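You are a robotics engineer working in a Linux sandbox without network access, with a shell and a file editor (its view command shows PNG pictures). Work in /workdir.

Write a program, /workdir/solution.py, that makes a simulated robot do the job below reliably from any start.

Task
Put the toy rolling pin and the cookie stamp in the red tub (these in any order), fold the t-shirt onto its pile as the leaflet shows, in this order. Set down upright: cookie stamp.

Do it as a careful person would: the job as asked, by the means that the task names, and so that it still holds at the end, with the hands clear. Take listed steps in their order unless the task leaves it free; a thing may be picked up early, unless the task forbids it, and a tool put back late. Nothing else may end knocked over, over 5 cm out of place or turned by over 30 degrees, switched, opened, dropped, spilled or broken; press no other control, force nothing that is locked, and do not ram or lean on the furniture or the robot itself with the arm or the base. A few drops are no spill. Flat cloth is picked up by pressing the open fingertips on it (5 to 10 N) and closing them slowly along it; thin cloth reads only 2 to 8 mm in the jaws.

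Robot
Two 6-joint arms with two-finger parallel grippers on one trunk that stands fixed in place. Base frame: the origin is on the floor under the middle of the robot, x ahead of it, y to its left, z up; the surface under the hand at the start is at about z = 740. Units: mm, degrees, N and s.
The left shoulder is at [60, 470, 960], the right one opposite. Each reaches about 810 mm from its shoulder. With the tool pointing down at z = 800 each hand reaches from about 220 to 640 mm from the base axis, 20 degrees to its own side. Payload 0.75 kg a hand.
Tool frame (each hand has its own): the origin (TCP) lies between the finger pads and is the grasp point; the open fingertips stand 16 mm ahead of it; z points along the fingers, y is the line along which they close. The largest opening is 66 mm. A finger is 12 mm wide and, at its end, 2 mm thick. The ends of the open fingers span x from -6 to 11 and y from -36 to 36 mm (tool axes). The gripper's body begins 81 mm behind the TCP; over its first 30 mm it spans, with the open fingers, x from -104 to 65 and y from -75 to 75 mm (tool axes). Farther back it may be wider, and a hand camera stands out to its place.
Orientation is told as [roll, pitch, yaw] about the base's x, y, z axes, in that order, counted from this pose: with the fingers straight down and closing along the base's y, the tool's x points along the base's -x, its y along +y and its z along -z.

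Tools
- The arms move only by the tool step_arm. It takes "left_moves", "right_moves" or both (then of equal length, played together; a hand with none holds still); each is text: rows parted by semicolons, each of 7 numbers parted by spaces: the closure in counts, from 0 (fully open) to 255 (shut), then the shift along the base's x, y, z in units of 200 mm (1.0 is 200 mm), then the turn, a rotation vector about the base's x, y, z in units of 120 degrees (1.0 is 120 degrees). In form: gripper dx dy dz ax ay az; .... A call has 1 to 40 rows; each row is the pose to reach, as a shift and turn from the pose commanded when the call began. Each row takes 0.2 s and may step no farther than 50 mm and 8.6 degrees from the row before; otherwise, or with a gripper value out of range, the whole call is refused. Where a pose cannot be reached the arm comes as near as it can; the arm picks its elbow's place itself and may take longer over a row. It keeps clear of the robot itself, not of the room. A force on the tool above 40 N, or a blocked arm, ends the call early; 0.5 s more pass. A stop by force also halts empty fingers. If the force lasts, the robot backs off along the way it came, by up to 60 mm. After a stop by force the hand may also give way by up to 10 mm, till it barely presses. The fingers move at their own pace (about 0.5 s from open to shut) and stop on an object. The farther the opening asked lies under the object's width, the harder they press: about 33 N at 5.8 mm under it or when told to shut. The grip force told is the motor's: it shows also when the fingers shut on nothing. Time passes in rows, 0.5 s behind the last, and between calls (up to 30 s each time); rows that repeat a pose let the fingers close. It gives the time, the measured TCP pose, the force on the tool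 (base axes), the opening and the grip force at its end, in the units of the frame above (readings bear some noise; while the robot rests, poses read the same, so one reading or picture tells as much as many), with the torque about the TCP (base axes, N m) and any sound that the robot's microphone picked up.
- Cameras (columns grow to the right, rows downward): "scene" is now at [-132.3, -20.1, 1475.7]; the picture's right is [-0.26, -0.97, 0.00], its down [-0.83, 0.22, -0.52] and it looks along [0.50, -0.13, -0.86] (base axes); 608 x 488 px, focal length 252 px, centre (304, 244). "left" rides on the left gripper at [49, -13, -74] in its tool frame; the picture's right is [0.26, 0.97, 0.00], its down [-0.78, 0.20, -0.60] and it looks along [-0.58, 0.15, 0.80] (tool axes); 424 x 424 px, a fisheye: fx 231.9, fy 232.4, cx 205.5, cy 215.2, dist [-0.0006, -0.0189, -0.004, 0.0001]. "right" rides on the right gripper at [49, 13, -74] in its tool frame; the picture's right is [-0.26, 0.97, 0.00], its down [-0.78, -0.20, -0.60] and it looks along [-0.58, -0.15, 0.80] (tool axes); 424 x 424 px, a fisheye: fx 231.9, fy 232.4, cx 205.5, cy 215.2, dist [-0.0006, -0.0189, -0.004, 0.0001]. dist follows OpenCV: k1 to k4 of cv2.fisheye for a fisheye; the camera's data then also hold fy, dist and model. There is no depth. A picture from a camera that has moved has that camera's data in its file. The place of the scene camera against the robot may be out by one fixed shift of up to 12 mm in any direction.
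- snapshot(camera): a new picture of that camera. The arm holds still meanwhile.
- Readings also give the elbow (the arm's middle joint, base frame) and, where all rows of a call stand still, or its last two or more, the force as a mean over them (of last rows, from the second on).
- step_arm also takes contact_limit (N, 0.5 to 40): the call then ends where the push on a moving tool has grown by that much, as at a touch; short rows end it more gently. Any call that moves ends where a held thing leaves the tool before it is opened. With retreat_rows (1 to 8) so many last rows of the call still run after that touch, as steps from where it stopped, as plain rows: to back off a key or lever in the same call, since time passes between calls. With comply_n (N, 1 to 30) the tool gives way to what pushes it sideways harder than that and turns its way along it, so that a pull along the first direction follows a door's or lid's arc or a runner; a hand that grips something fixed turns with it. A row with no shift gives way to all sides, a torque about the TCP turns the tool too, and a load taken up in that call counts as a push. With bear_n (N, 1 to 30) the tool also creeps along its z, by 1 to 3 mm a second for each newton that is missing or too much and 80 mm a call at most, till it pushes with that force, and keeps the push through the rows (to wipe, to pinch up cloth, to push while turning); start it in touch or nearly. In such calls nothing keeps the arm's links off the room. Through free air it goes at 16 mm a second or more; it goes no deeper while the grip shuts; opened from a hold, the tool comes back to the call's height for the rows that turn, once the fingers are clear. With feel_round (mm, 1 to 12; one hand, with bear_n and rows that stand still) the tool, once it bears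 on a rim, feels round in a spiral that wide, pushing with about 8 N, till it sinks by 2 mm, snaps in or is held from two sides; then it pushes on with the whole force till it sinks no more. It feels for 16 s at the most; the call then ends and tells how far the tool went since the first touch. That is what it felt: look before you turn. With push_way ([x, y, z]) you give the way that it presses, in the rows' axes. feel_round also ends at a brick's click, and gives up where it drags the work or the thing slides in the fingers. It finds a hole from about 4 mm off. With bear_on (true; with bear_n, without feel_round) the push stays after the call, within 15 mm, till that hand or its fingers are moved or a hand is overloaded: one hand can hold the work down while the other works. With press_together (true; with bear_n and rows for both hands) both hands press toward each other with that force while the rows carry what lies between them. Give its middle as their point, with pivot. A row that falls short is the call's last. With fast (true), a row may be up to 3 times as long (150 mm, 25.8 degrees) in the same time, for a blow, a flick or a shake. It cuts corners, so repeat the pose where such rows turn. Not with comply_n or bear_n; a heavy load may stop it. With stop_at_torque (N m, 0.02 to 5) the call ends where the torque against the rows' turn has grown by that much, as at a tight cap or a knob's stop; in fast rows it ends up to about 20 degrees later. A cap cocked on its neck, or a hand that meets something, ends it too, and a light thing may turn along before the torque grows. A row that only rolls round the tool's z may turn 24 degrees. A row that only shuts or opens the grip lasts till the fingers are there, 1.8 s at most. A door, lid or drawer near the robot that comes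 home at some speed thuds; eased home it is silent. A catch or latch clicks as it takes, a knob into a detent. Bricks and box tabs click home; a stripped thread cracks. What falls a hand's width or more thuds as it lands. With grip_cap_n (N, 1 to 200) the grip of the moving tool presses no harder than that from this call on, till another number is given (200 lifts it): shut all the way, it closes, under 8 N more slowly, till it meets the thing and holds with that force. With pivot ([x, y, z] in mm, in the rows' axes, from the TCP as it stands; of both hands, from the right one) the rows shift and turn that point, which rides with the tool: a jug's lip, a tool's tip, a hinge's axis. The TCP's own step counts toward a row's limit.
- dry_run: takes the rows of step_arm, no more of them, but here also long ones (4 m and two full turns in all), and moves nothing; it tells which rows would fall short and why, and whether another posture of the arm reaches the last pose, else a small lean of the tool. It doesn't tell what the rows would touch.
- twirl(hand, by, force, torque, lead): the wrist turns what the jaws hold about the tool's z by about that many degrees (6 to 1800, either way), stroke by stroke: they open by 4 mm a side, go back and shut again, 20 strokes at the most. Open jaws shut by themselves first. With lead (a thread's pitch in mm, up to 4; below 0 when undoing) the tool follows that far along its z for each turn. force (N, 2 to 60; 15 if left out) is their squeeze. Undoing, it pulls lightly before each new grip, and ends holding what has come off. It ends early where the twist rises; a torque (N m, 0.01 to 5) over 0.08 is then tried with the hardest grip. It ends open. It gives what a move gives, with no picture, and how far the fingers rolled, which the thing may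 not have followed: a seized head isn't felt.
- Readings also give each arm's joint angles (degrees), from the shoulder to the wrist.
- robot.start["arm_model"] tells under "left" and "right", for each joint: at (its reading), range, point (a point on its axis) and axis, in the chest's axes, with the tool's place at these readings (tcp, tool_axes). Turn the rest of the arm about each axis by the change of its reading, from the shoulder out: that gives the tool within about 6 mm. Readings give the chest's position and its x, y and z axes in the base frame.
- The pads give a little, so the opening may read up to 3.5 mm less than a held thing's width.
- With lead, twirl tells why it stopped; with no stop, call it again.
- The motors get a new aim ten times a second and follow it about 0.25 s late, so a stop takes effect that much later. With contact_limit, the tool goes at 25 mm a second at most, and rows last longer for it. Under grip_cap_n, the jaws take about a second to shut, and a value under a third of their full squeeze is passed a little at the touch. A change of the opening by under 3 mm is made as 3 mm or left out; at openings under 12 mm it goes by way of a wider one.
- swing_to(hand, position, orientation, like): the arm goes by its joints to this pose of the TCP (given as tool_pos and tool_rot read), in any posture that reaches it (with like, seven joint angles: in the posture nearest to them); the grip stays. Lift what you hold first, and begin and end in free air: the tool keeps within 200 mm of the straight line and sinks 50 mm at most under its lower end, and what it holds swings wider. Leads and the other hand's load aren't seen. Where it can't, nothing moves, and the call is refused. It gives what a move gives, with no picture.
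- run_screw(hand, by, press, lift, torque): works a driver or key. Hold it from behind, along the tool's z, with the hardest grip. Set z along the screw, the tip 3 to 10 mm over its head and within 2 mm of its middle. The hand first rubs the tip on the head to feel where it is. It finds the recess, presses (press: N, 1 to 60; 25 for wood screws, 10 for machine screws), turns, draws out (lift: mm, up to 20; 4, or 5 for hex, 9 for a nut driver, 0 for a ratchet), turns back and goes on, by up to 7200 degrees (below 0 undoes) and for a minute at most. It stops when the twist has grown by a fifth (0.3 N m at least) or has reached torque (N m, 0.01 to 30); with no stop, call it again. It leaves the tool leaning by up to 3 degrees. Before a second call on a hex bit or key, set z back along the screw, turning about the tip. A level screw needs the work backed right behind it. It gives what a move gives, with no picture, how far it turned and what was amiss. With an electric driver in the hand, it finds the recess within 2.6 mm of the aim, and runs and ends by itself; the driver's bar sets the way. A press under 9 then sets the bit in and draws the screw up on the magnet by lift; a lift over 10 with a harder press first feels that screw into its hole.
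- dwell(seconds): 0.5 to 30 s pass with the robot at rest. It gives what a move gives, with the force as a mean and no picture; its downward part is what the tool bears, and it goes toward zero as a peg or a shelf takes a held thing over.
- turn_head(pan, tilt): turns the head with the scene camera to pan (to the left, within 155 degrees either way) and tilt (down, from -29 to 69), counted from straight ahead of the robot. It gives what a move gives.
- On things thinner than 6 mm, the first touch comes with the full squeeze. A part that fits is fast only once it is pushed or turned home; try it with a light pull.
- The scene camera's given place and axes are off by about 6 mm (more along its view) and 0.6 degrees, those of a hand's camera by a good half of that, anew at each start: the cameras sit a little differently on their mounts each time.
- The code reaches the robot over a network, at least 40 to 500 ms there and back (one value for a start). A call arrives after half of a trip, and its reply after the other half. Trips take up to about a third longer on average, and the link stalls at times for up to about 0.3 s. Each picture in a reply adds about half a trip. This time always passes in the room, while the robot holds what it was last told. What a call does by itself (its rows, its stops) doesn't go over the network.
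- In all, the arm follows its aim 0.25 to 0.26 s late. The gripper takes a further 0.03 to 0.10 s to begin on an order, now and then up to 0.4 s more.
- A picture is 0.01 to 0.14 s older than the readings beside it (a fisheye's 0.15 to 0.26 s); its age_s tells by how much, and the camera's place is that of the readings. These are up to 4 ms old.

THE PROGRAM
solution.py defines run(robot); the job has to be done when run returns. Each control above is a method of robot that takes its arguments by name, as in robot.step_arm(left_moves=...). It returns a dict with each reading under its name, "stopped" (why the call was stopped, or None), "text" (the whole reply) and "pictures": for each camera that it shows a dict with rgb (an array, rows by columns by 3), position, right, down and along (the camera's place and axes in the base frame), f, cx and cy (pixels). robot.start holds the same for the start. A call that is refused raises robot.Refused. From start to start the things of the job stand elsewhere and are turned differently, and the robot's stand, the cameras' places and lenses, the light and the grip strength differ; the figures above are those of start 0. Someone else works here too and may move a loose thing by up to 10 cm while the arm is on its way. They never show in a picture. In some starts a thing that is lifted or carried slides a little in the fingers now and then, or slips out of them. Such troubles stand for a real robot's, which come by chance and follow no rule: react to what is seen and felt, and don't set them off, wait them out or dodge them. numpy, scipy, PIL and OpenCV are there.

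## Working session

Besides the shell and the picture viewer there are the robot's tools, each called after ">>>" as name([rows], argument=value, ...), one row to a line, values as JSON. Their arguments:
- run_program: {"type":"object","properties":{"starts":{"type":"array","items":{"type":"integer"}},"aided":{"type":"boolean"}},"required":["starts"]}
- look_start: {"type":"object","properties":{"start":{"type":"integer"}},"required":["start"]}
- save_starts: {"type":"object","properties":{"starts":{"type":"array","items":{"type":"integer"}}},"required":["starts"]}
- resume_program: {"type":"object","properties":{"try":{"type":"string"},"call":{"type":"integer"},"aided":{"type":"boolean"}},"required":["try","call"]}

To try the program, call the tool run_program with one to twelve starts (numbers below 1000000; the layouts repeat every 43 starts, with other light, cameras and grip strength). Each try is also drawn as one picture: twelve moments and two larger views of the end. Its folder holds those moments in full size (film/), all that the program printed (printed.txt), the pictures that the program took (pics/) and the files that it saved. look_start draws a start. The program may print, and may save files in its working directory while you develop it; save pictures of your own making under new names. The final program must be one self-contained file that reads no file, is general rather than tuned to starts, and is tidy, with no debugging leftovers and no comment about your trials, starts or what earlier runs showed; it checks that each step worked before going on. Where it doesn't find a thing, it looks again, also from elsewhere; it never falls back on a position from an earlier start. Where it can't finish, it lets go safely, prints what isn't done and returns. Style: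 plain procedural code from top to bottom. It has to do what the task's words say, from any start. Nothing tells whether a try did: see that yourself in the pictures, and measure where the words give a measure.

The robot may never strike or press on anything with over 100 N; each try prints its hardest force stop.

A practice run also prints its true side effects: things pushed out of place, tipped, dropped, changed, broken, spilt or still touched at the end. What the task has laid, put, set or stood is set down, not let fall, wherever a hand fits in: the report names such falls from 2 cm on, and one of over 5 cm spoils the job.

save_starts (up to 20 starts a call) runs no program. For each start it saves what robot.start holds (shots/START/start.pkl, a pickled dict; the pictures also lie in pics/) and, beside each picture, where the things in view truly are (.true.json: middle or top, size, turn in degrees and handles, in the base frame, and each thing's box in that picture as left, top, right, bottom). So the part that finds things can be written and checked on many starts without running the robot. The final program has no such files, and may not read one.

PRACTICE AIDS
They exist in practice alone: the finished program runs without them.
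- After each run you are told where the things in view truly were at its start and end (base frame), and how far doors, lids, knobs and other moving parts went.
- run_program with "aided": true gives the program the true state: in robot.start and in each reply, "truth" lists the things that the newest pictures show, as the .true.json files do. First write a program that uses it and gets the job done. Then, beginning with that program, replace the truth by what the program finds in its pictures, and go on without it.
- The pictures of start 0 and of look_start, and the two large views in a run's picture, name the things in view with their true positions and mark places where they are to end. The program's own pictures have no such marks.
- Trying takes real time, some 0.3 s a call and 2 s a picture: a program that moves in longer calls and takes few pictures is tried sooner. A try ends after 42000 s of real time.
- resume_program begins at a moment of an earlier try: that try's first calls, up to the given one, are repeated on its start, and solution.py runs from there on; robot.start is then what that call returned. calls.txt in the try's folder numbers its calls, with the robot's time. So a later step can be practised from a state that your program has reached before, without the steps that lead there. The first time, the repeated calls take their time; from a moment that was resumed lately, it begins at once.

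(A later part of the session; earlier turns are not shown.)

View /workdir/v/a.png

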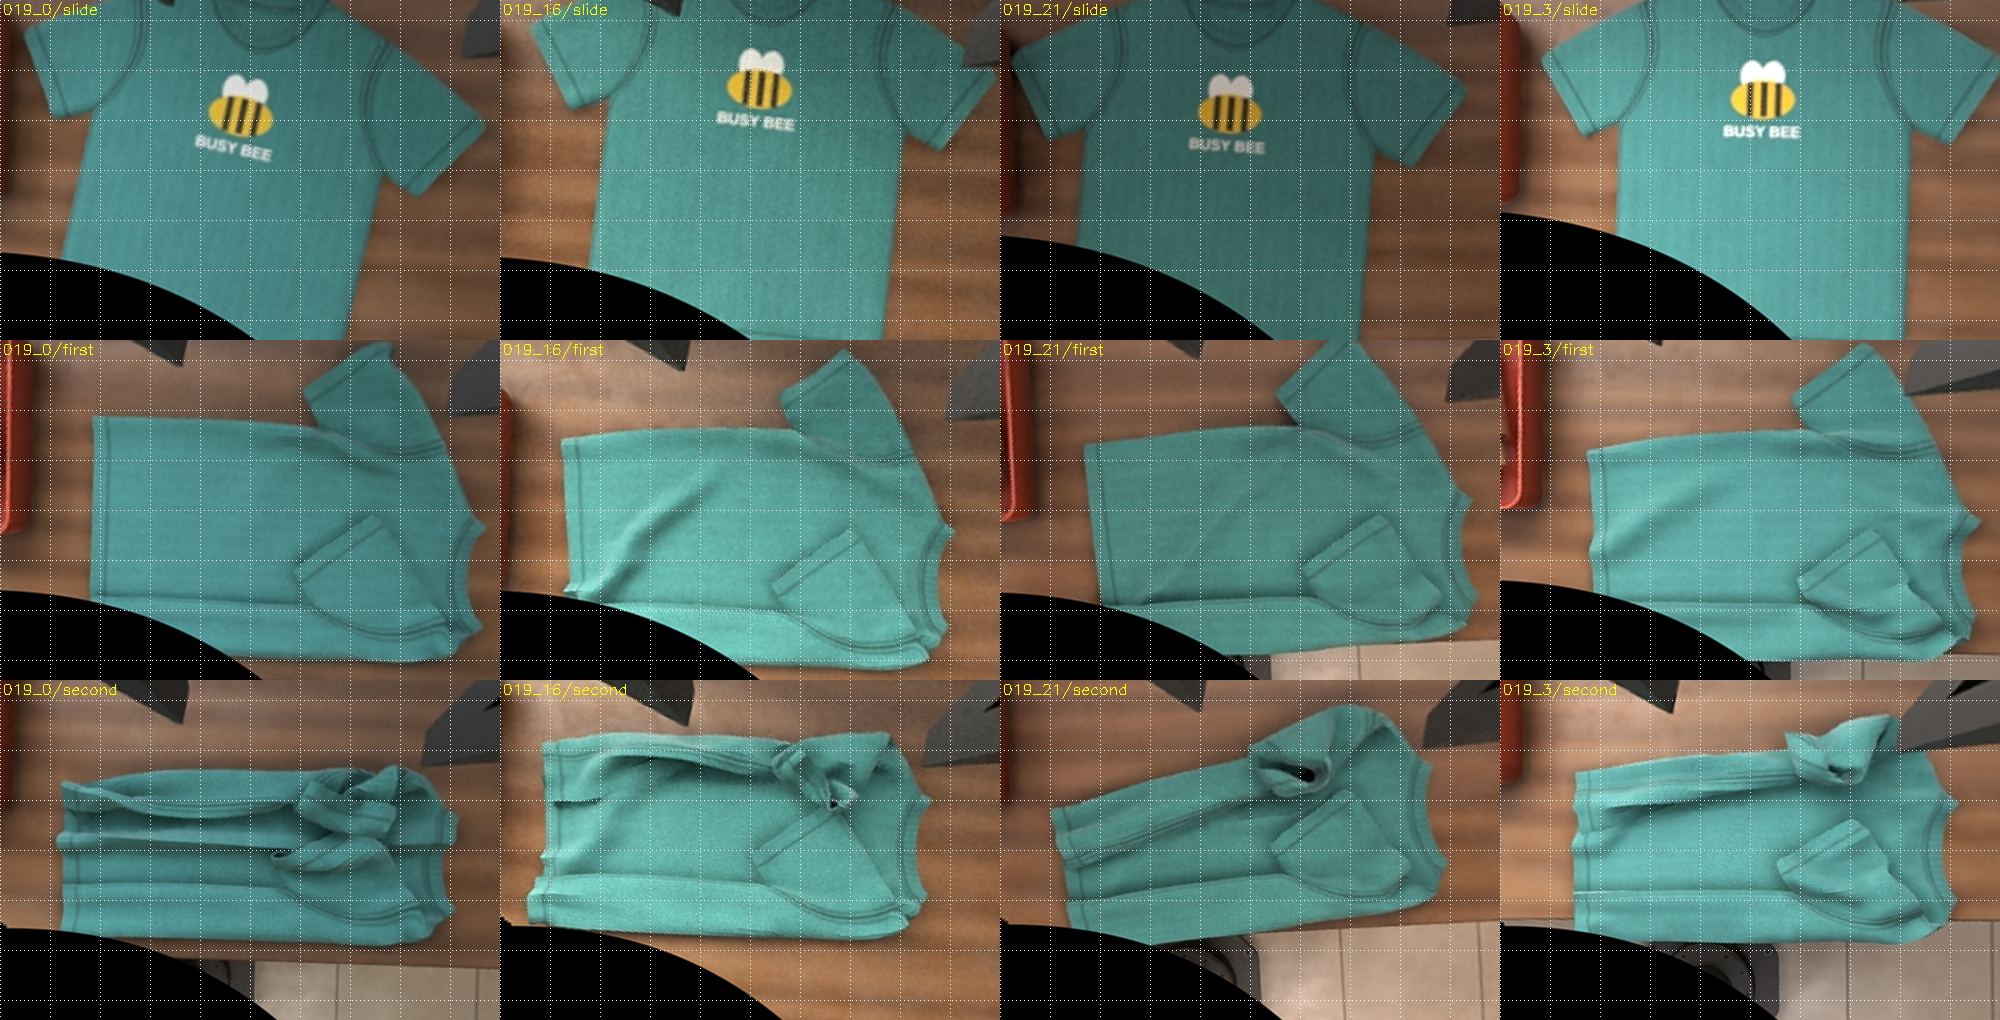

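```bash
cd /workdir; ls; cat lib.py
```

```text
__pycache__
cal.py
cal2.py
default_job.txt
dev.py
e1.py
e2.py
e3.py
e4.py
e5.py
e6.py
fake.py
job.py
lib.py
lib_old.py
mk.sh
multi.py
pics
q
runs
sheet.py
shots
solution.py
st.py
stage.py
start0
tab.py
v
views.py
import numpy as np, cv2, time, json
from scipy.spatial.transform import Rotation as Rot
R0=np.diag([-1.,1,-1])
SH={'left':np.array([60.,470,960]),'right':np.array([60.,-470,960])}
S={}
UP=np.array([0,0,1.])
def L(*a):
    with open('log.txt','a') as f: print(*a,file=f)
def rot(rpy): return Rot.from_euler('xyz',rpy,degrees=True).as_matrix()@R0
def rv(v): return Rot.from_rotvec(v,degrees=True).as_matrix()
def A(*x): return np.array(x,float)
def unit(a): a=np.radians(a); return A(np.cos(a),np.sin(a),0)
def head(v): return np.degrees(np.arctan2(v[1],v[0]))
def polar(h,p):
    d=np.array(p)[:2]-SH[h][:2]; return np.hypot(*d),head(d)
def wrap(a,m=360): return (a+m/2)%m-m/2
def at(p,z): return A(p[0],p[1],z)
# a hand's state: fingertip x y z, yaw, lean x y, opening
def frame(s):
    R=rv([s[5],-s[4],0])@rv([0,0,s[3]])@R0
    return s[:3]-16*R[:,2],R
def state_of(h,r):
    R=rot(r[h+'_tool_rot']); z=R[:,2]; t=np.degrees(np.arccos(np.clip(-z[2],-1,1))); ln=t*unit(head(z))[:2]
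    Y=rv([ln[1],-ln[0],0]).T@R@R0; tip=np.array(r[h+'_tool_pos'])+16*z; az=polar(h,tip)[1]
    return np.r_[tip,az+wrap(head(Y[:,0])-az),ln,r[h+'_gripper_width']]
def slack(h,s):
    t=np.radians(np.hypot(s[4],s[5])); z=np.sin(t)*unit(head(s[4:6]))-np.cos(t)*UP
    w=s[:3]-216*z-SH[h]; r=np.hypot(w[0],w[1]); d=np.hypot(r,w[2])
    sl=593-d
    if w[2]<92: sl=min(sl,298-np.hypot(max(r-301,0),w[2]-54))
    return sl
def extra_lean(h,s):
    rad=unit(polar(h,s)[1])[:2]; best=(-1e9,0)
    for k in np.arange(0,88,1.):
        q=s.copy(); q[4:6]+=k*rad
        if np.hypot(*q[4:6])>(55 if s[2]<760 else min(84,55+(s[2]-760)*.4)): break
        sl=slack(h,q)
        if sl>=0: return k,sl
        best=max(best,(sl,k))
    return best[1],best[0]
def cnt(w): return int(np.clip(round(255*(1-w/66)),0,255))
def arm_angles(h,p,R):
    w=p-200*R[:,2]-SH[h]; r=np.hypot(w[0],w[1]); d=min(np.hypot(r,w[2]),605.9)
    up=np.arctan2(w[2],r)+np.arccos((306**2+d*d-300**2)/(612*d)); fore=np.arctan2(w[2]-306*np.sin(up),r-306*np.cos(up))
    return A(head(w),np.degrees(up),np.degrees(up-fore)),r
def aim(h,s,side):
    p,R=frame(s); q,r=arm_angles(h,p,R); k=r/500-1
    d=A(0,1.5+1.5*k,-.35)+side*A(.15,1.2+.65*k,.45)
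    n=unit(q[0]-90); el=SH[h]+306*(np.cos(np.radians(q[1]))*unit(q[0])+np.sin(np.radians(q[1]))*UP)
    for c,t in((el,-d[2]*n),(SH[h],d[1]*n),(SH[h],d[0]*UP)): p=c+rv(t)@(p-c); R=rv(t)@R
    return p,R
def init(robot):
    S['robot']=robot; r=robot.start; S['r']=r; S['t0']=time.time(); S['T']={}; S['n']=0
    S['cmd']={h:state_of(h,r) for h in SH}; S['side']={h:np.zeros(3) for h in SH}; S['sent']={h:aim(h,S['cmd'][h],0) for h in SH}
    for h in SH:
        if S['cmd'][h][6]<12: S['cmd'][h][6]=0
    for t in r.get('truth',[]): S['T'][t['name']]=t
    S['id']=START.get(tuple(S['T']['toy rolling pin']['centre'][:2])) if 'toy rolling pin' in S['T'] else None
def tip(h): return state_of(h,S['r'])[:3]
def width(h): return S['r'][h+'_gripper_width']
def force(h): return np.array(S['r'][h+'_wrist_force'])
def sync(h): S['cmd'][h][:6]=state_of(h,S['r'])[:6]; S['sent'][h]=aim(h,S['cmd'][h],S['side'][h]*.5)
def I(x): return np.round(x).astype(int).tolist()
def log(tag,hs):
    r=S['r']; S['n']+=1
    for h in hs:
        L(f"#{S['n']} {r['time_s']:5.1f} [{time.time()-S['t0']:.0f}] {tag} {h[0]} cmd {I(S['cmd'][h][:6])} err {I(tip(h)-S['cmd'][h][:3])} F {I(r[h+'_wrist_force'])} w {r[h+'_gripper_width']} g {r[h+'_grip_force']:.0f} q {I(r[h+'_joint angles'])}".replace(', ',','), r['stopped'] or '')
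    for l in r['text'].split('\n'):
        if l and not any(l.startswith(k) for k in ('time_s','left_','right_','chest','head','right joints','left joints','stopped','stops so')): L('     >',l)
def turn_between(Ra,Rb): return Rot.from_matrix(Rb@Ra.T).as_rotvec(degrees=True)
def play(rows,tag='',touch=False,steady=False,**kw):
    out={h:[(*S['sent'][h],0)] for h in rows}
    for i in range(len(next(iter(rows.values())))):
        new={}
        for h in rows:
            s=rows[h][i]
            if not steady: S['side'][h]=np.clip(S['side'][h]+(arm_angles(h,*frame(s))[0]-arm_angles(h,*frame(S['cmd'][h]))[0])/.3,-1,1)
            S['cmd'][h]=s.copy(); p,R=aim(h,s,S['side'][h]); new[h]=(p-out[h][-1][0],turn_between(out[h][-1][1],R))
        n=int(max(max(np.linalg.norm(d)/49.5,np.linalg.norm(t)/8.5) for d,t in new.values()))+1
        for h,(d,t) in new.items():
            for _ in range(n): out[h].append((out[h][-1][0]+d/n,rv(t/n)@out[h][-1][1],rows[h][i][6]))
    for i in range(0,len(out[h])-1,40):
        args={h+'_moves':';'.join('%d %s'%(cnt(w),' '.join('%.5f'%x for x in np.r_[(p-o[i][0])/200,turn_between(o[i][1],R)/120])) for p,R,w in o[i+1:i+41]) for h,o in out.items()}
        r=S['r']=S['robot'].step_arm(**args,**kw); log(tag,rows)
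        if r['stopped'] or 'out of reach' in r['text']:
            for h in rows: sync(h)
            return False
    for h in rows: S['sent'][h]=(out[h][-1][0]+(0 if touch else tip(h)-S['cmd'][h][:3]),out[h][-1][1])
    return True
def W(p=None,yaw=None,lean=None,w=None):
    s=np.full(7,np.nan)
    if p is not None: s[:3]=p
    if yaw is not None: s[3]=yaw
    if lean is not None: s[4:6]=np.broadcast_to(lean,3)[:2] if np.ndim(lean)==0 else np.array(lean)[:2]
    if w is not None: s[6]=w
    return s
def path(ways,step=35,turn=8,tag='',hold=0,**kw):
    hs=list(ways); key={h:[S['cmd'][h].copy()] for h in hs}
    for h in hs:
        for s in ways[h]: key[h].append(np.where(np.isnan(s),key[h][-1],s))
    K=len(key[hs[0]])-1; tt=np.linspace(0,K,K*12+1); fine={}
    for h in hs:
        k=np.array(key[h]); f=np.stack([np.interp(tt,np.arange(K+1),k[:,j]) for j in range(7)],1)
        ex=np.array([extra_lean(h,s) for s in f]); e=ex[:,0]
        if ex[:,1].min()<-3: L('     ! short',tag,h,round(ex[:,1].min()),I(f[ex[:,1].argmin()]))
        e[0]=0
        d=np.r_[0,np.cumsum(np.linalg.norm(np.diff(f[:,:3],axis=0),axis=1))]
        env=np.max(e[None]-.3*np.abs(d[:,None]-d[None]),1); env[0]=0; env[-1]=e[-1]
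        e=np.maximum(e,np.minimum(env,np.minimum(.6*d,e[-1]+.6*(d[-1]-d))))
        for s,x in zip(f,e): s[4:6]+=x*unit(polar(h,s)[1])[:2]
        fine[h]=f
    cost=np.zeros(len(tt)-1)
    for h in hs:
        fr=[frame(s) for s in fine[h]]
        for i in range(len(cost)):
            cost[i]=max(cost[i],np.linalg.norm(fr[i+1][0]-fr[i][0])/step,np.degrees(Rot.from_matrix(fr[i+1][1]@fr[i][1].T).magnitude())/turn)
    rows={h:[] for h in hs}
    for k in range(K):
        c=np.r_[0,np.cumsum(cost[12*k:12*k+12]+1e-6)]; n=max(1,int(np.ceil(c[-1]-.02)))
        for x in np.interp(np.arange(1,n+1)/n*c[-1],c,np.arange(13)):
            for h in hs: rows[h].append(np.array([np.interp(12*k+x,np.arange(len(tt)),fine[h][:,j]) for j in range(7)]))
    for h in hs:
        rows[h]+=[rows[h][-1]]*hold
        q=np.array([joints(h,s) for s in rows[h]]); bad=(np.abs(q[:,4])>168)|(q[:,3]<10)|(q[:,3]>122)|(q[:,5]<130)
        if bad.any(): L('     ! wrist',tag,h,I(q[bad.argmax()]),I(rows[h][bad.argmax()]))
    return play(rows,tag,**kw)
def go(h,p=None,yaw=None,lean=None,w=None,**kw): return path({h:[W(p,yaw,lean,w)]},**kw)
def cp(h): return S['cmd'][h][:3].copy()
def settle(h,p,tol=2):
    if np.linalg.norm(np.array(p)-tip(h))>tol: go(h,p,tag='settle')
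def wake():
    path({h:[W(cp(h)+UP*25),W(cp(h))] for h in SH},tag='wake')
def snap(c='scene',tag=''):
    r=S['robot'].snapshot(camera=c); S['n']+=1
    for t in r.get('truth',[]):
        S['T'][t['name']]=t
        if 'teal' in t['name'] and c=='scene': L('   truth',tag,str({k:v for k,v in t.items() if k in('own_corners','top_z','neck','lies_open','corners')}).replace('.0','').replace(' ','').replace("'",''))
    return r['pictures'][c]
def truth(name): return S['T'][name]
def pinch_lean(h,p,yaw):
    d=unit(yaw if abs(wrap(yaw-polar(h,p)[1]))<90 else yaw+180)
    for t in range(0,43):
        if slack(h,np.r_[p-12*UP,yaw,t*d[:2],0])>=0: break
    return t*d
def pinch(spec,w=40,z=742,press=8,look=False,lean=None):
    "spec: {hand:(xy,yaw)}"
    P={h:at(s[0],z) for h,s in spec.items()}; ln={h:pinch_lean(h,P[h],s[1]) for h,s in spec.items()}
    if lean: ln.update(lean)
    ww=w if isinstance(w,dict) else {h:w for h in spec}
    for h in spec: P[h][2]+=8*np.sin(np.radians(np.linalg.norm(ln[h])))
    path({h:[W(P[h]+70*UP,spec[h][1],ln[h],ww[h]),W(P[h]+22*UP)] for h in spec},tag='over',step=45)
    path({h:[W(P[h]-5*UP)] for h in spec},step=9,tag='down',touch=True)
    if look:
        for h in spec: snap(h)
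    ex={h:np.clip((press-force(h)[2])/.7,-3,12) for h in spec}
    path({h:[W(cp(h)-UP*ex[h])]+[W(cp(h)-UP*(ex[h]+z),w=ww[h]*k) for z,k in((1.2,.75),(0,.5),(1.2,.25),(0,0),(-1.2,0),(-2.4,0),(-3.6,0))] for h in spec},step=12,tag='pinch',touch=True,steady=True)
def let_go(away,w=26,up=110):
    path({h:[W(w=w),W(cp(h)+UP*.5),W(cp(h)+away[h]*12+UP*14),W(cp(h)+away[h]*20+UP*50),W(cp(h)+UP*up+away[h]*20-unit(polar(h,cp(h))[1])*50)] for h in away},tag='let go',step=25)
def shirt_frame():
    c=np.array(truth('teal t-shirt')['own_corners']); o=(c[0]+c[1])/2; v=c[0]-c[1]; v[2]=0; v/=np.linalg.norm(v); u=A(v[1],-v[0],0); o[2]=742
    return o,u,v
def park(*hs):
    path({h:[W([300,330 if h=='left' else -560,980],-30 if h=='left' else 0,0)] for h in hs},tag='park',step=48)
def overview(h,p,z=930,back=120):
    az=polar(h,p)[1]; go(h,at(p-unit(az)*back,z),az,0,66,step=48,tag='view'); return snap(h)
def toys():
    h='left'; T=at(truth('red tub')['centre'],0)
    s=at(truth('cookie stamp')['centre'],772); az=polar(h,s)[1]
    path({h:[W(s+UP*90,az,12*unit(az),56),W(s)]},step=45); go(h,w=0,hold=1,tag='grip',touch=True)
    d=T+A(-67,15,776); az=polar(h,d)[1]
    path({h:[W(s+UP*70),W(d+UP*70,az,12*unit(az)),W(d+UP*10)]}); go(h,d-UP*2,step=5,touch=True); path({h:[W(w=42),W(w=42),W(cp(h)+UP*90)]})
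    for _ in range(3):
        t=truth('toy rolling pin'); p=at(t['centre'],745); yaw=wrap(t['yaw']+90,180)-90
        path({h:[W(p+UP*120,yaw,15*unit(yaw),56),W(p+UP*50)]},step=45); snap(h); go(h,p); go(h,w=0,hold=1,tag='grip',touch=True)
        d=T+A(14,-10,750)
        if not path({h:[W(p+UP*65),W(d+UP*60,9,15*unit(9))]}): go(h,at(cp(h),900),w=66); snap(h); continue
        snap(h); go(h,d-UP*2,step=10,touch=True); path({h:[W(w=38),W(w=38),W(cp(h)+UP*120)]}); snap(h); break
def joints(h,s):
    p,R=frame(s); w=p-200*R[:,2]-SH[h]; az=head(w); r=np.hypot(w[0],w[1]); d=min(np.hypot(r,w[2]),605.9)
    e1=np.arctan2(w[2],r)+np.arccos((306**2+d*d-300**2)/(612*d)); f=w-306*(np.cos(e1)*unit(az)+np.sin(e1)*UP); f/=np.linalg.norm(f)
    n=unit(az+90); m=np.cross(f,R[:,2]); q6=np.degrees(np.arctan2(np.linalg.norm(m),f@R[:,2])); m/=np.linalg.norm(m)
    q5=np.degrees(np.arctan2(np.cross(n,m)@f,n@m)); q7=np.degrees(np.arctan2(np.cross(m,R[:,1])@R[:,2],m@R[:,1]))
    return az,78.8-np.degrees(e1),q5,q6,q7,r
def best_yaw(h,p,want,maxlean=36):
    az=polar(h,p)[1]; rad=az if abs(wrap(want-az))<90 else az+180; rad=want+wrap(rad-want)
    for k in np.linspace(0,1,21):
        y=want+k*(rad-want); d=unit(y if abs(wrap(y-az))<90 else y+180)
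        if slack(h,np.r_[at(p,730),y,maxlean*d[:2],0])>=0: break
    return y

def corners():
    t=truth('teal t-shirt'); return np.array(t['own_corners']),np.array(t['neck'])
def topview(p,tag='',h='right',z=975,yaw=-10):
    go(h,at(p+A(25,0,0),z),yaw,0,66,step=48,tag='view'); r=snap(h); L('   VIEW',tag,S['n'],I(p))
    t=S['T'].get('teal t-shirt',{}); L('   truth',tag,str({k:v for k,v in t.items() if k in('centre','own_corners','top_z','neck','lies_open','corners')}).replace('.0','').replace(' ','').replace("'",''))
    cv2.imwrite(f'view_{tag}.png',rectify(r,p)); return r
def project(c,P):
    d=np.asarray(P,float)-c['position']; x,y,z=d@c['right'],d@c['down'],d@c['along']
    if c.get('model')=='fisheye':
        r=np.hypot(x,y)+1e-9; t=np.arctan2(r,z); k=c['dist']; td=np.where(t>1.4,9,t*(1+k[0]*t**2+k[1]*t**4+k[2]*t**6+k[3]*t**8))
        return np.stack([c['cx']+c['f']*td*x/r,c['cy']+c['fy']*td*y/r],-1)
    z=np.maximum(z,1); return np.stack([c['cx']+c['f']*x/z,c['cy']+c['f']*y/z],-1)
def rectify(c,p,hx=170,hy=250):
    X,Y=np.meshgrid(p[0]+np.arange(hx,-hx,-1.),p[1]+np.arange(hy,-hy,-1.),indexing='ij')
    uv=project(c,np.stack([X,Y,np.full_like(X,p[2]+6)],-1)).astype(np.float32)
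    im=cv2.remap(np.ascontiguousarray(c['rgb']),uv[...,0],uv[...,1],cv2.INTER_CUBIC)[:,:,::-1].copy()
    im[hx%50::50,::4]=255; im[::4,hy%50::50]=255
    return im
```

```bash
cd /workdir; cat st.py; echo ------; cat job.py; echo -----; cat mk.sh; echo ----; cat default_job.txt; ls q; echo ----; cat fake.py; echo ---; cat views.py; echo ---; cat dev.py
```

```text
def slide():
    T=at(truth('red tub')['centre'],742); o,u,v=shirt_frame(); h='left'
    hp=o+22*u+86*v; d=A(min(0,max(T[0]-222,292)-hp[0]),-62-hp[1],0)
    if d[1]<12: return
    p=at(o+36*u+122*v,742); y=polar(h,p)[1]; ln=pinch_lean(h,p,y); p[2]+=8*np.sin(np.radians(np.linalg.norm(ln)))
    path({h:[W(p+70*UP,y,ln,40),W(p+22*UP)]},tag='over',step=45); snap(h)
    go(h,p-5*UP,step=9,tag='down',touch=True); ex=np.clip((7-force(h)[2])/.7,-3,12)
    path({h:[W(cp(h)-UP*ex),W(cp(h)-UP*(ex+4)+d*1.1,y-d[1]*.12,ln*.6)]},step=14,tag='slide',touch=True,steady=True)
    go(h,cp(h)+UP*110,tag='up'); snap(h); topview(o+150*u+40*v,'slide',z=1040)
def first(vh=86,vs=92):
    T=at(truth('red tub')['centre'],742); park('right'); snap()
    c,nk=corners(); v=at(c[0]-c[1],0); v/=np.linalg.norm(v); u=A(v[1],-v[0],0); o=at(c[0]-150*v,742); a0=head(u); UH=22
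    hp=o+UH*u+vh*v; yl=best_yaw('left',hp,a0,25)
    pinch({'left':(hp,yl)},look=True)
    a1=head(c[3]-c[2])-90; sp=at(nk-48*unit(a1)+vs*unit(a1+90),742)
    pull=np.clip((polar('right',sp)[0]-650)*1.4,0,max(hp[0]-280,0)); u=unit(head(sp-hp))
    path({'left':[W(hp-u*pull+UP*14,lean=0 if pull>20 else None)]},step=20,tag='pull'); snap()
    c,nk=corners()
    a1=head(c[3]-c[2])-90; u=unit(a1); v=unit(a1+90); sp=at(nk-48*u+vs*v,742)
    yr=best_yaw('right',sp,a1+5,36)
    pinch({'right':(sp,yr)},look=True)
    l0=tip('left'); D=np.linalg.norm((sp-l0)[:2])+2; L('D',D); a1=head(sp-l0)
    th=-90; U=unit(th); Wd=unit(th+90)
    Hc=A(max(312,T[0]-222)+92,T[1]-112,742)
    def pose(c,a,z,ln=0):
        m=at(c,742+z)
        return {'left':W(m-D/2*unit(a),yl+(a-a1),ln*unit(a+90)),'right':W(m+D/2*unit(a),yr+(a-a1),ln*unit(a+90)*.5)}
    def run_(Ls,tag,step=30):
        Wp=[pose(*l) for l in Ls]; path({h:[w[h] for w in Wp] for h in SH},step=step,tag=tag)
    m0=(l0+sp)/2; M=Hc+U*(UH+D/2); s0=M+Wd*230
    run_([(m0,a1,40),(m0-30*v,a1,160),(m0-50*v,a1-15,270),(m0-50*v,a1-30,340),((m0-50*v+s0)/2,(a1-30+th)/2,345),(s0,th,335)],'lift')
    run_([(M+Wd*220,th,305),(M+Wd*165,th,275,10),(M+Wd*80,th,217,20),(M-Wd*10,th,130,20),(M-Wd*70,th,57,20),(M-Wd*92,th,16,20)],'lay')
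    let_go({h:-Wd for h in SH}); park('left'); S['near']=M-Wd*92
    topview(M+Wd*30,'first',z=1010)
def second(ur=272,vr=193,tr=110,ul=22,vl=131,tl=62,lean=42,w=32,wo=26,zend=14,away=12,hi=10,dy=0,flat=0):
    c,nk=corners(); hr=c[1]; tp=c[2]; ang=head(tp-hr)-14.6; U=unit(ang); Wd=unit(ang+90); L('axis',ang)
    a={'right':at(tp+(ur-307)*U+(vr-230)*Wd,742),'left':at(hr+ul*U+(vl-150)*Wd,742)}
    yaw={'left':best_yaw('left',a['left'],ang,25),'right':best_yaw('right',a['right'],ang+180+dy,25)}
    pinch({h:(a[h],yaw[h]) for h in a},w=w,look=True)
    d={'right':tr/2,'left':tl/2}; dd={'left':0,'right':dy}
    path({h:[W(at(a[h]-Wd*d[h]*t,742+(d[h]+hi+(12 if h=='right' else 4))*zz+(zend*max(t-1,0))),yaw[h]-dd[h]*t,max(t-.5,0)/1.5*lean*unit(ang+90-dd[h]*(t-1))) for t,zz in((.1,.3),(.5,.8),(1,.95),(1.5,.68),(2.0,0.))] for h in a},step=20,tag='fold2'); snap('right'); snap('left')
    path({h:[W(w=wo),W(cp(h)+UP*.5),W(cp(h)-Wd*(away+flat)+UP*(2 if flat else 10)),W(cp(h)-Wd*(away+flat+10)+UP*45),W(cp(h)+UP*110-Wd*away,lean=0)] for h in a},tag='let go',step=25,touch=True)
    park('left'); topview(hr+195*U-140*Wd,'second')
def hem(mode='P',gap=60,zend=30,rl=35,ins=12,w=44,ui=24):
    T=at(truth('red tub')['centre'],742)
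    c,nk=corners(); k=np.array(truth('teal t-shirt')['corners']); kk=k[np.argsort(-k[:,1])[:2]]; kk=kk[np.argsort(kk[:,0])]
    hm=kk.mean(0); ang=head(nk-hm); U=unit(ang); Wd=unit(ang+90); L('axis',ang,kk)
    a={'left':at(kk[0]+U*ui+Wd*ins,742),'right':at(kk[1]+U*ui-Wd*ins,742)}
    if mode=='P':
        pinch({'left':(a['left'],ang)},w=w,lean={'left':30*U})
        go('left',at(a['left'],748),lean=25*U+22*Wd,touch=True)
        yr=best_yaw('right',a['right'],ang+180,30)
    else:
        pinch({'left':(a['left'],ang+90)},w=w,lean={'left':20*Wd})
        go('left',at(a['left'],748),lean=10*U+33*Wd,touch=True)
        yr=best_yaw('right',a['right'],ang+90,10)
    pinch({'right':(a['right'],yr)},w=w); snap('right')
    m=(a['left']+a['right'])/2; half=(a['right']-a['left'])@Wd/2
    yc=(nk+15*U)[1]; fold=min(T[1]-150,30); drag=max(0,fold-203-yc); L('drag',drag)
    def pose(du,z,ll=None,lr=None):
        p=at(m+U*du,742+z); return {'left':W(p-Wd*half,lean=ll),'right':W(p+Wd*half,lean=lr)}
    def run_(Ls,tag,step=22):
        Wp=[pose(*l) for l in Ls]; path({h:[w[h] for w in Wp] for h in SH},step=step,tag=tag)
    run_([(2,30,None,None),(15,80,None,0),(50-drag,125,25*Wd,0),(150-drag,170,25*Wd,0)],'drag'); snap(tag='apex')
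    c,nk=corners(); e=(nk-m)@U+15-gap; f=(e-drag)/2; r=e-f
    run_([(f+r*.45,r*.85,25*Wd,-U*rl*.4),(f+r*.8,r*.5+10,25*Wd,-U*rl*.8),(e,zend,25*Wd,-U*rl)],'hem'); snap('right'); snap()
    path({h:[W(w=30),W(cp(h)+UP*.5),W(cp(h)+U*12+UP*10),W(cp(h)+U*16+UP*45),W(cp(h)+UP*110+(-U*40 if h=='left' else 0))] for h in SH},tag='let go',step=25)
    park('left'); topview(nk-U*90,'hem')
def pile():
    t=truth('folded yellow t-shirt'); return at(t['centre'],781),t['yaw']+90
def inspect(tag):
    h='right'; P,pa=pile(); topview(P+A(-10,0,12),tag,z=1030,yaw=pa-10); L('   pile',P,pa)
    go(h,at(P+A(0,210,0),920),-90,(0,-25),66,step=48,tag='side'); go(h,at(P+A(0,200,0),800)); cv2.imwrite(f'side_{tag}.png',snap(h)['rgb'][::-1,::-1,::-1]); go(h,cp(h)+UP*130,step=48)
def onto_pile(w=56,ins=14,Ln=175,back=76,zend=14,lean=12,z=746,wo=30):
    h='right'; c,nk=corners(); k=np.array(truth('teal t-shirt')['corners']); kk=k[np.argsort(-k[:,1])[:2]]; kk=kk[np.argsort(kk[:,0])]
    ang=head(kk[1]-kk[0])-90; U=unit(ang); L('ext',((kk-nk)@U).mean(),ang)
    a=at(kk.mean(0)+U*ins,742); y=best_yaw(h,a,ang+90)
    P,pa=pile(); V=unit(pa); y2=y+wrap(pa-ang-180)
    pinch({h:(a,y)},w=w,z=z); snap(h)
    path({h:[W(at(a+U*5,790)),W(at(a+U*50,880)),W(at(a+U*120,960)),W(at(a+U*160,990),lean=0)]},step=25,tag='up')
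    e=P-V*back
    path({h:[W(at(e+V*(Ln+5),781+Ln+40),y2,0)]},step=30,tag='carry'); cv2.imwrite('hang.png',cv2.resize(snap(tag='hang')['rgb'][90:230,360:540,::-1],None,fx=3,fy=3,interpolation=cv2.INTER_CUBIC))
    path({h:[W(at(e+V*(Ln-5),781+Ln)),W(at(e+V*Ln*.6,781+Ln*.72)),W(at(e+V*Ln*.25,781+Ln*.4),lean=lean*.6*V),W(at(e,781+zend),lean=lean*V)]},step=20,tag='lay'); snap(h)
    path({h:[W(w=wo),W(cp(h)+UP*.5),W(cp(h)-V*8+UP*14),W(cp(h)-V*12+UP*50),W(cp(h)+UP*130,lean=0)]},tag='let go',step=25)
    inspect('end')
------
import os
def run(robot):
    init(robot); L(os.getcwd())
    for f in sorted(os.listdir('/workdir/q')):
        try: os.rename('/workdir/q/'+f,'/workdir/q_'+f); code=open('/workdir/q_'+f).read(); os.remove('/workdir/q_'+f); break
        except OSError: pass
    else: code=open('/workdir/default_job.txt').read()
    L('JOB',code); exec(open('/workdir/st.py').read()+'\n'+code,globals())
-----
#!/bin/bash
cd /workdir
python3 - > solution.py <<'P'
import json
d={}
for s in range(30):
    for c in('scene','left','right'):
        for t in json.load(open(f'shots/{s}/pics/000_{c}.true.json'))['things']:
            if t['name']=='toy rolling pin': d[tuple(t['centre'][:2])]=s
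print('START=',d)
P
cat lib.py "$@" >> solution.py
python3 -m py_compile solution.py
----
park('right'); snap(); toys(); park('left'); snap(); slide(); first(); second(**{21:dict(dy=27),0:dict(dy=27,flat=25),3:dict(dy=0,flat=25),16:dict(dy=27,lean=30,w=28,vr=196)}[S['id']])
----
"kinematic stand-in for the robot, to catch errors before a real try"
import sys,json,pickle,os,numpy as np,importlib.util
from scipy.spatial.transform import Rotation as Rot
class Fake:
    class Refused(Exception): pass
    def __init__(s,n):
        s.start=pickle.load(open(f'/workdir/shots/{n}/start.pkl','rb')); s.start['truth']=json.load(open(f'/workdir/shots/{n}/pics/000_scene.true.json'))['things']; s.r=dict(s.start); s.r['text']=''
    def step_arm(s,left_moves=None,right_moves=None,**k):
        s.r=dict(s.r)
        for h,m in(('left',left_moves),('right',right_moves)):
            if not m: continue
            a=np.array([[float(x) for x in r.split()] for r in m.split(';')]); assert len(a)<=40
            b=np.vstack([np.zeros(7),a]); assert np.linalg.norm(np.diff(b[:,1:4],axis=0),axis=1).max()<=.25
            R=Rot.from_rotvec(b[:,4:]*120,degrees=True); assert np.degrees((R[1:]*R[:-1].inv()).magnitude()).max()<=8.6,np.degrees((R[1:]*R[:-1].inv()).magnitude())
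            s.r[h+'_tool_pos']=(np.array(s.r[h+'_tool_pos'])+a[-1,1:4]*200).tolist(); s.r[h+'_tool_rot']=(R[-1]*Rot.from_euler('xyz',s.r[h+'_tool_rot'],degrees=True)).as_euler('xyz',degrees=True).tolist(); s.r[h+'_gripper_width']=max(3,66*(1-a[-1,0]/255))
        s.r['time_s']+=.6+.2*len(a); return s.r
    def snapshot(s,camera): return s.start
if __name__=='__main__':
    sp=importlib.util.spec_from_file_location('sol','/workdir/solution.py'); m=importlib.util.module_from_spec(sp); sp.loader.exec_module(m)
    os.makedirs('/tmp/fk',exist_ok=True); os.chdir('/tmp/fk')
    for n in sys.argv[1:]:
        open('log.txt','w').close(); m.run(Fake(int(n))); print(n); os.system("grep -E '!' log.txt | head -%s; tail -2 log.txt | head -1 | cut -c1-30"%os.environ.get('N',5))
---
"python3 views.py cols glob..."
import sys
from dev import *
fs=[f for g in sys.argv[2:] for f in sorted(glob.glob('runs/'+g))]; ims=[]
for f in fs:
    im=cv2.imread(f)
    if '/pics/' in f and 'scene' not in f: im=im[::-1,::-1].copy()
    cv2.putText(im,f[5:].replace('start','').replace('view_','').replace('.png','').replace('pics/',''),(2,14),0,.5,(0,255,255),1); ims.append(im)
cv2.imwrite('v/a.png',grid(ims,int(sys.argv[1])))
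---
import json,pickle,glob,os,numpy as np,cv2
def load(path):
    c=json.load(open(path.replace('.png','.json')))
    for k in ('position','right','down','along'): c[k]=np.array(c[k],float)
    c['rgb']=cv2.imread(path)[:,:,::-1].copy()
    return c
def project(c,P):
    d=np.asarray(P,float)-c['position']
    x,y,z=d@c['right'],d@c['down'],d@c['along']
    if c.get('model')=='fisheye':
        r=np.hypot(x,y)+1e-9; t=np.arctan2(r,z); k=c['dist']
        td=t*(1+k[0]*t**2+k[1]*t**4+k[2]*t**6+k[3]*t**8)
        td=np.where(t>1.4,9,td)
        return np.stack([c['cx']+c['f']*td*x/r,c['cy']+c['fy']*td*y/r],-1)
    z=np.maximum(z,1)
    return np.stack([c['cx']+c['f']*x/z,c['cy']+c['f']*y/z],-1)
def top(c,z=742,x0=150,x1=850,y0=-800,y1=400,s=1.0,grid=True):
    X,Y=np.meshgrid(np.arange(x1,x0,-s),np.arange(y1,y0,-s),indexing='ij')
    uv=project(c,np.stack([X,Y,np.full_like(X,z)],-1)).astype(np.float32)
    im=cv2.remap(c['rgb'],uv[...,0],uv[...,1],cv2.INTER_CUBIC)[:,:,::-1].copy()
    if grid:
        o=im.copy()
        for x in range(int(np.ceil(x0/100))*100,int(x1),100):
            r=int((x1-x)/s); cv2.line(o,(0,r),(im.shape[1],r),(255,255,255),1); cv2.putText(im,str(x),(0,r-2),0,.4,(0,255,255),1)
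        for y in range(int(np.ceil(y0/100))*100,int(y1),100):
            r=int((y1-y)/s); cv2.line(o,(r,0),(r,im.shape[0]),(255,255,255),1); cv2.putText(im,str(y),(r+2,12),0,.4,(0,255,255),1)
        im=cv2.addWeighted(im,.8,o,.2,0)
    return im
def grid(ims,n):
    h=max(i.shape[0] for i in ims); w=max(i.shape[1] for i in ims)
    ims=[np.pad(i,((0,h-i.shape[0]),(0,w-i.shape[1]),(0,0))) for i in ims]
    while len(ims)%n: ims.append(np.zeros_like(ims[0]))
    return np.vstack([np.hstack(ims[i:i+n]) for i in range(0,len(ims),n)])
```

View /workdir/start0/pics/000_scene.png

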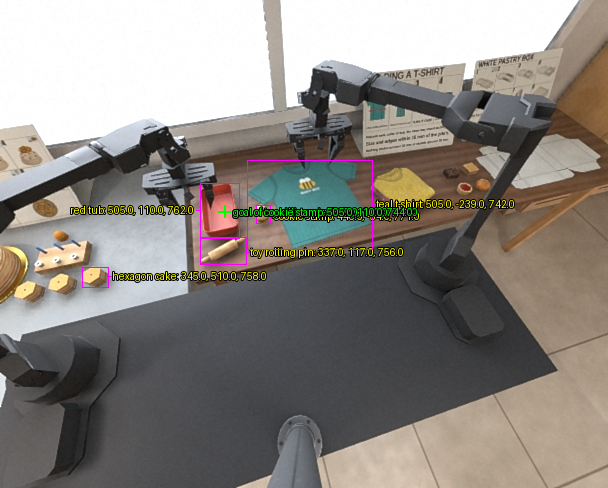

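```bash
cd /workdir; ls runs | tr '\n' ' '; ls runs/019_start0 runs/017_start15; python3 views.py 3 '019_start0/view_first.png' '019_start3/view_first.png' '019_start16/view_first.png' '016_start15/view_second.png' '016_start15/view_hem.png' '017_start15/view_end.png'
```

```text
002_start1 004_start1 005_start1 006_start1 006_start23 006_start7 007_start0 007_start2 007_start3 007_start4 007_start5 007_start6 008_start10 008_start15 008_start16 008_start2 008_start6 008_start7 009_start0 009_start10 009_start15 009_start16 009_start2 009_start21 009_start24 009_start3 009_start5 009_start6 009_start7 009_start9 010_start0 010_start15 010_start16 010_start21 010_start3 010_start9 011_start0 012_start0 013_start0 014_start0 014_start16 014_start3 014_start9 015_start0 015_start15 015_start21 015_start3 016_start15 017_start15 018_start15 019_start0 019_start16 019_start21 019_start3 runs/017_start15:
calls.txt
film
film.png
hang.png
log.txt
pics
printed.txt
side_end.png
solution.py
view_end.png

runs/019_start0:
calls.txt
film
film.png
log.txt
pics
printed.txt
solution.py
view_first.png
view_second.png
view_slide.png
```

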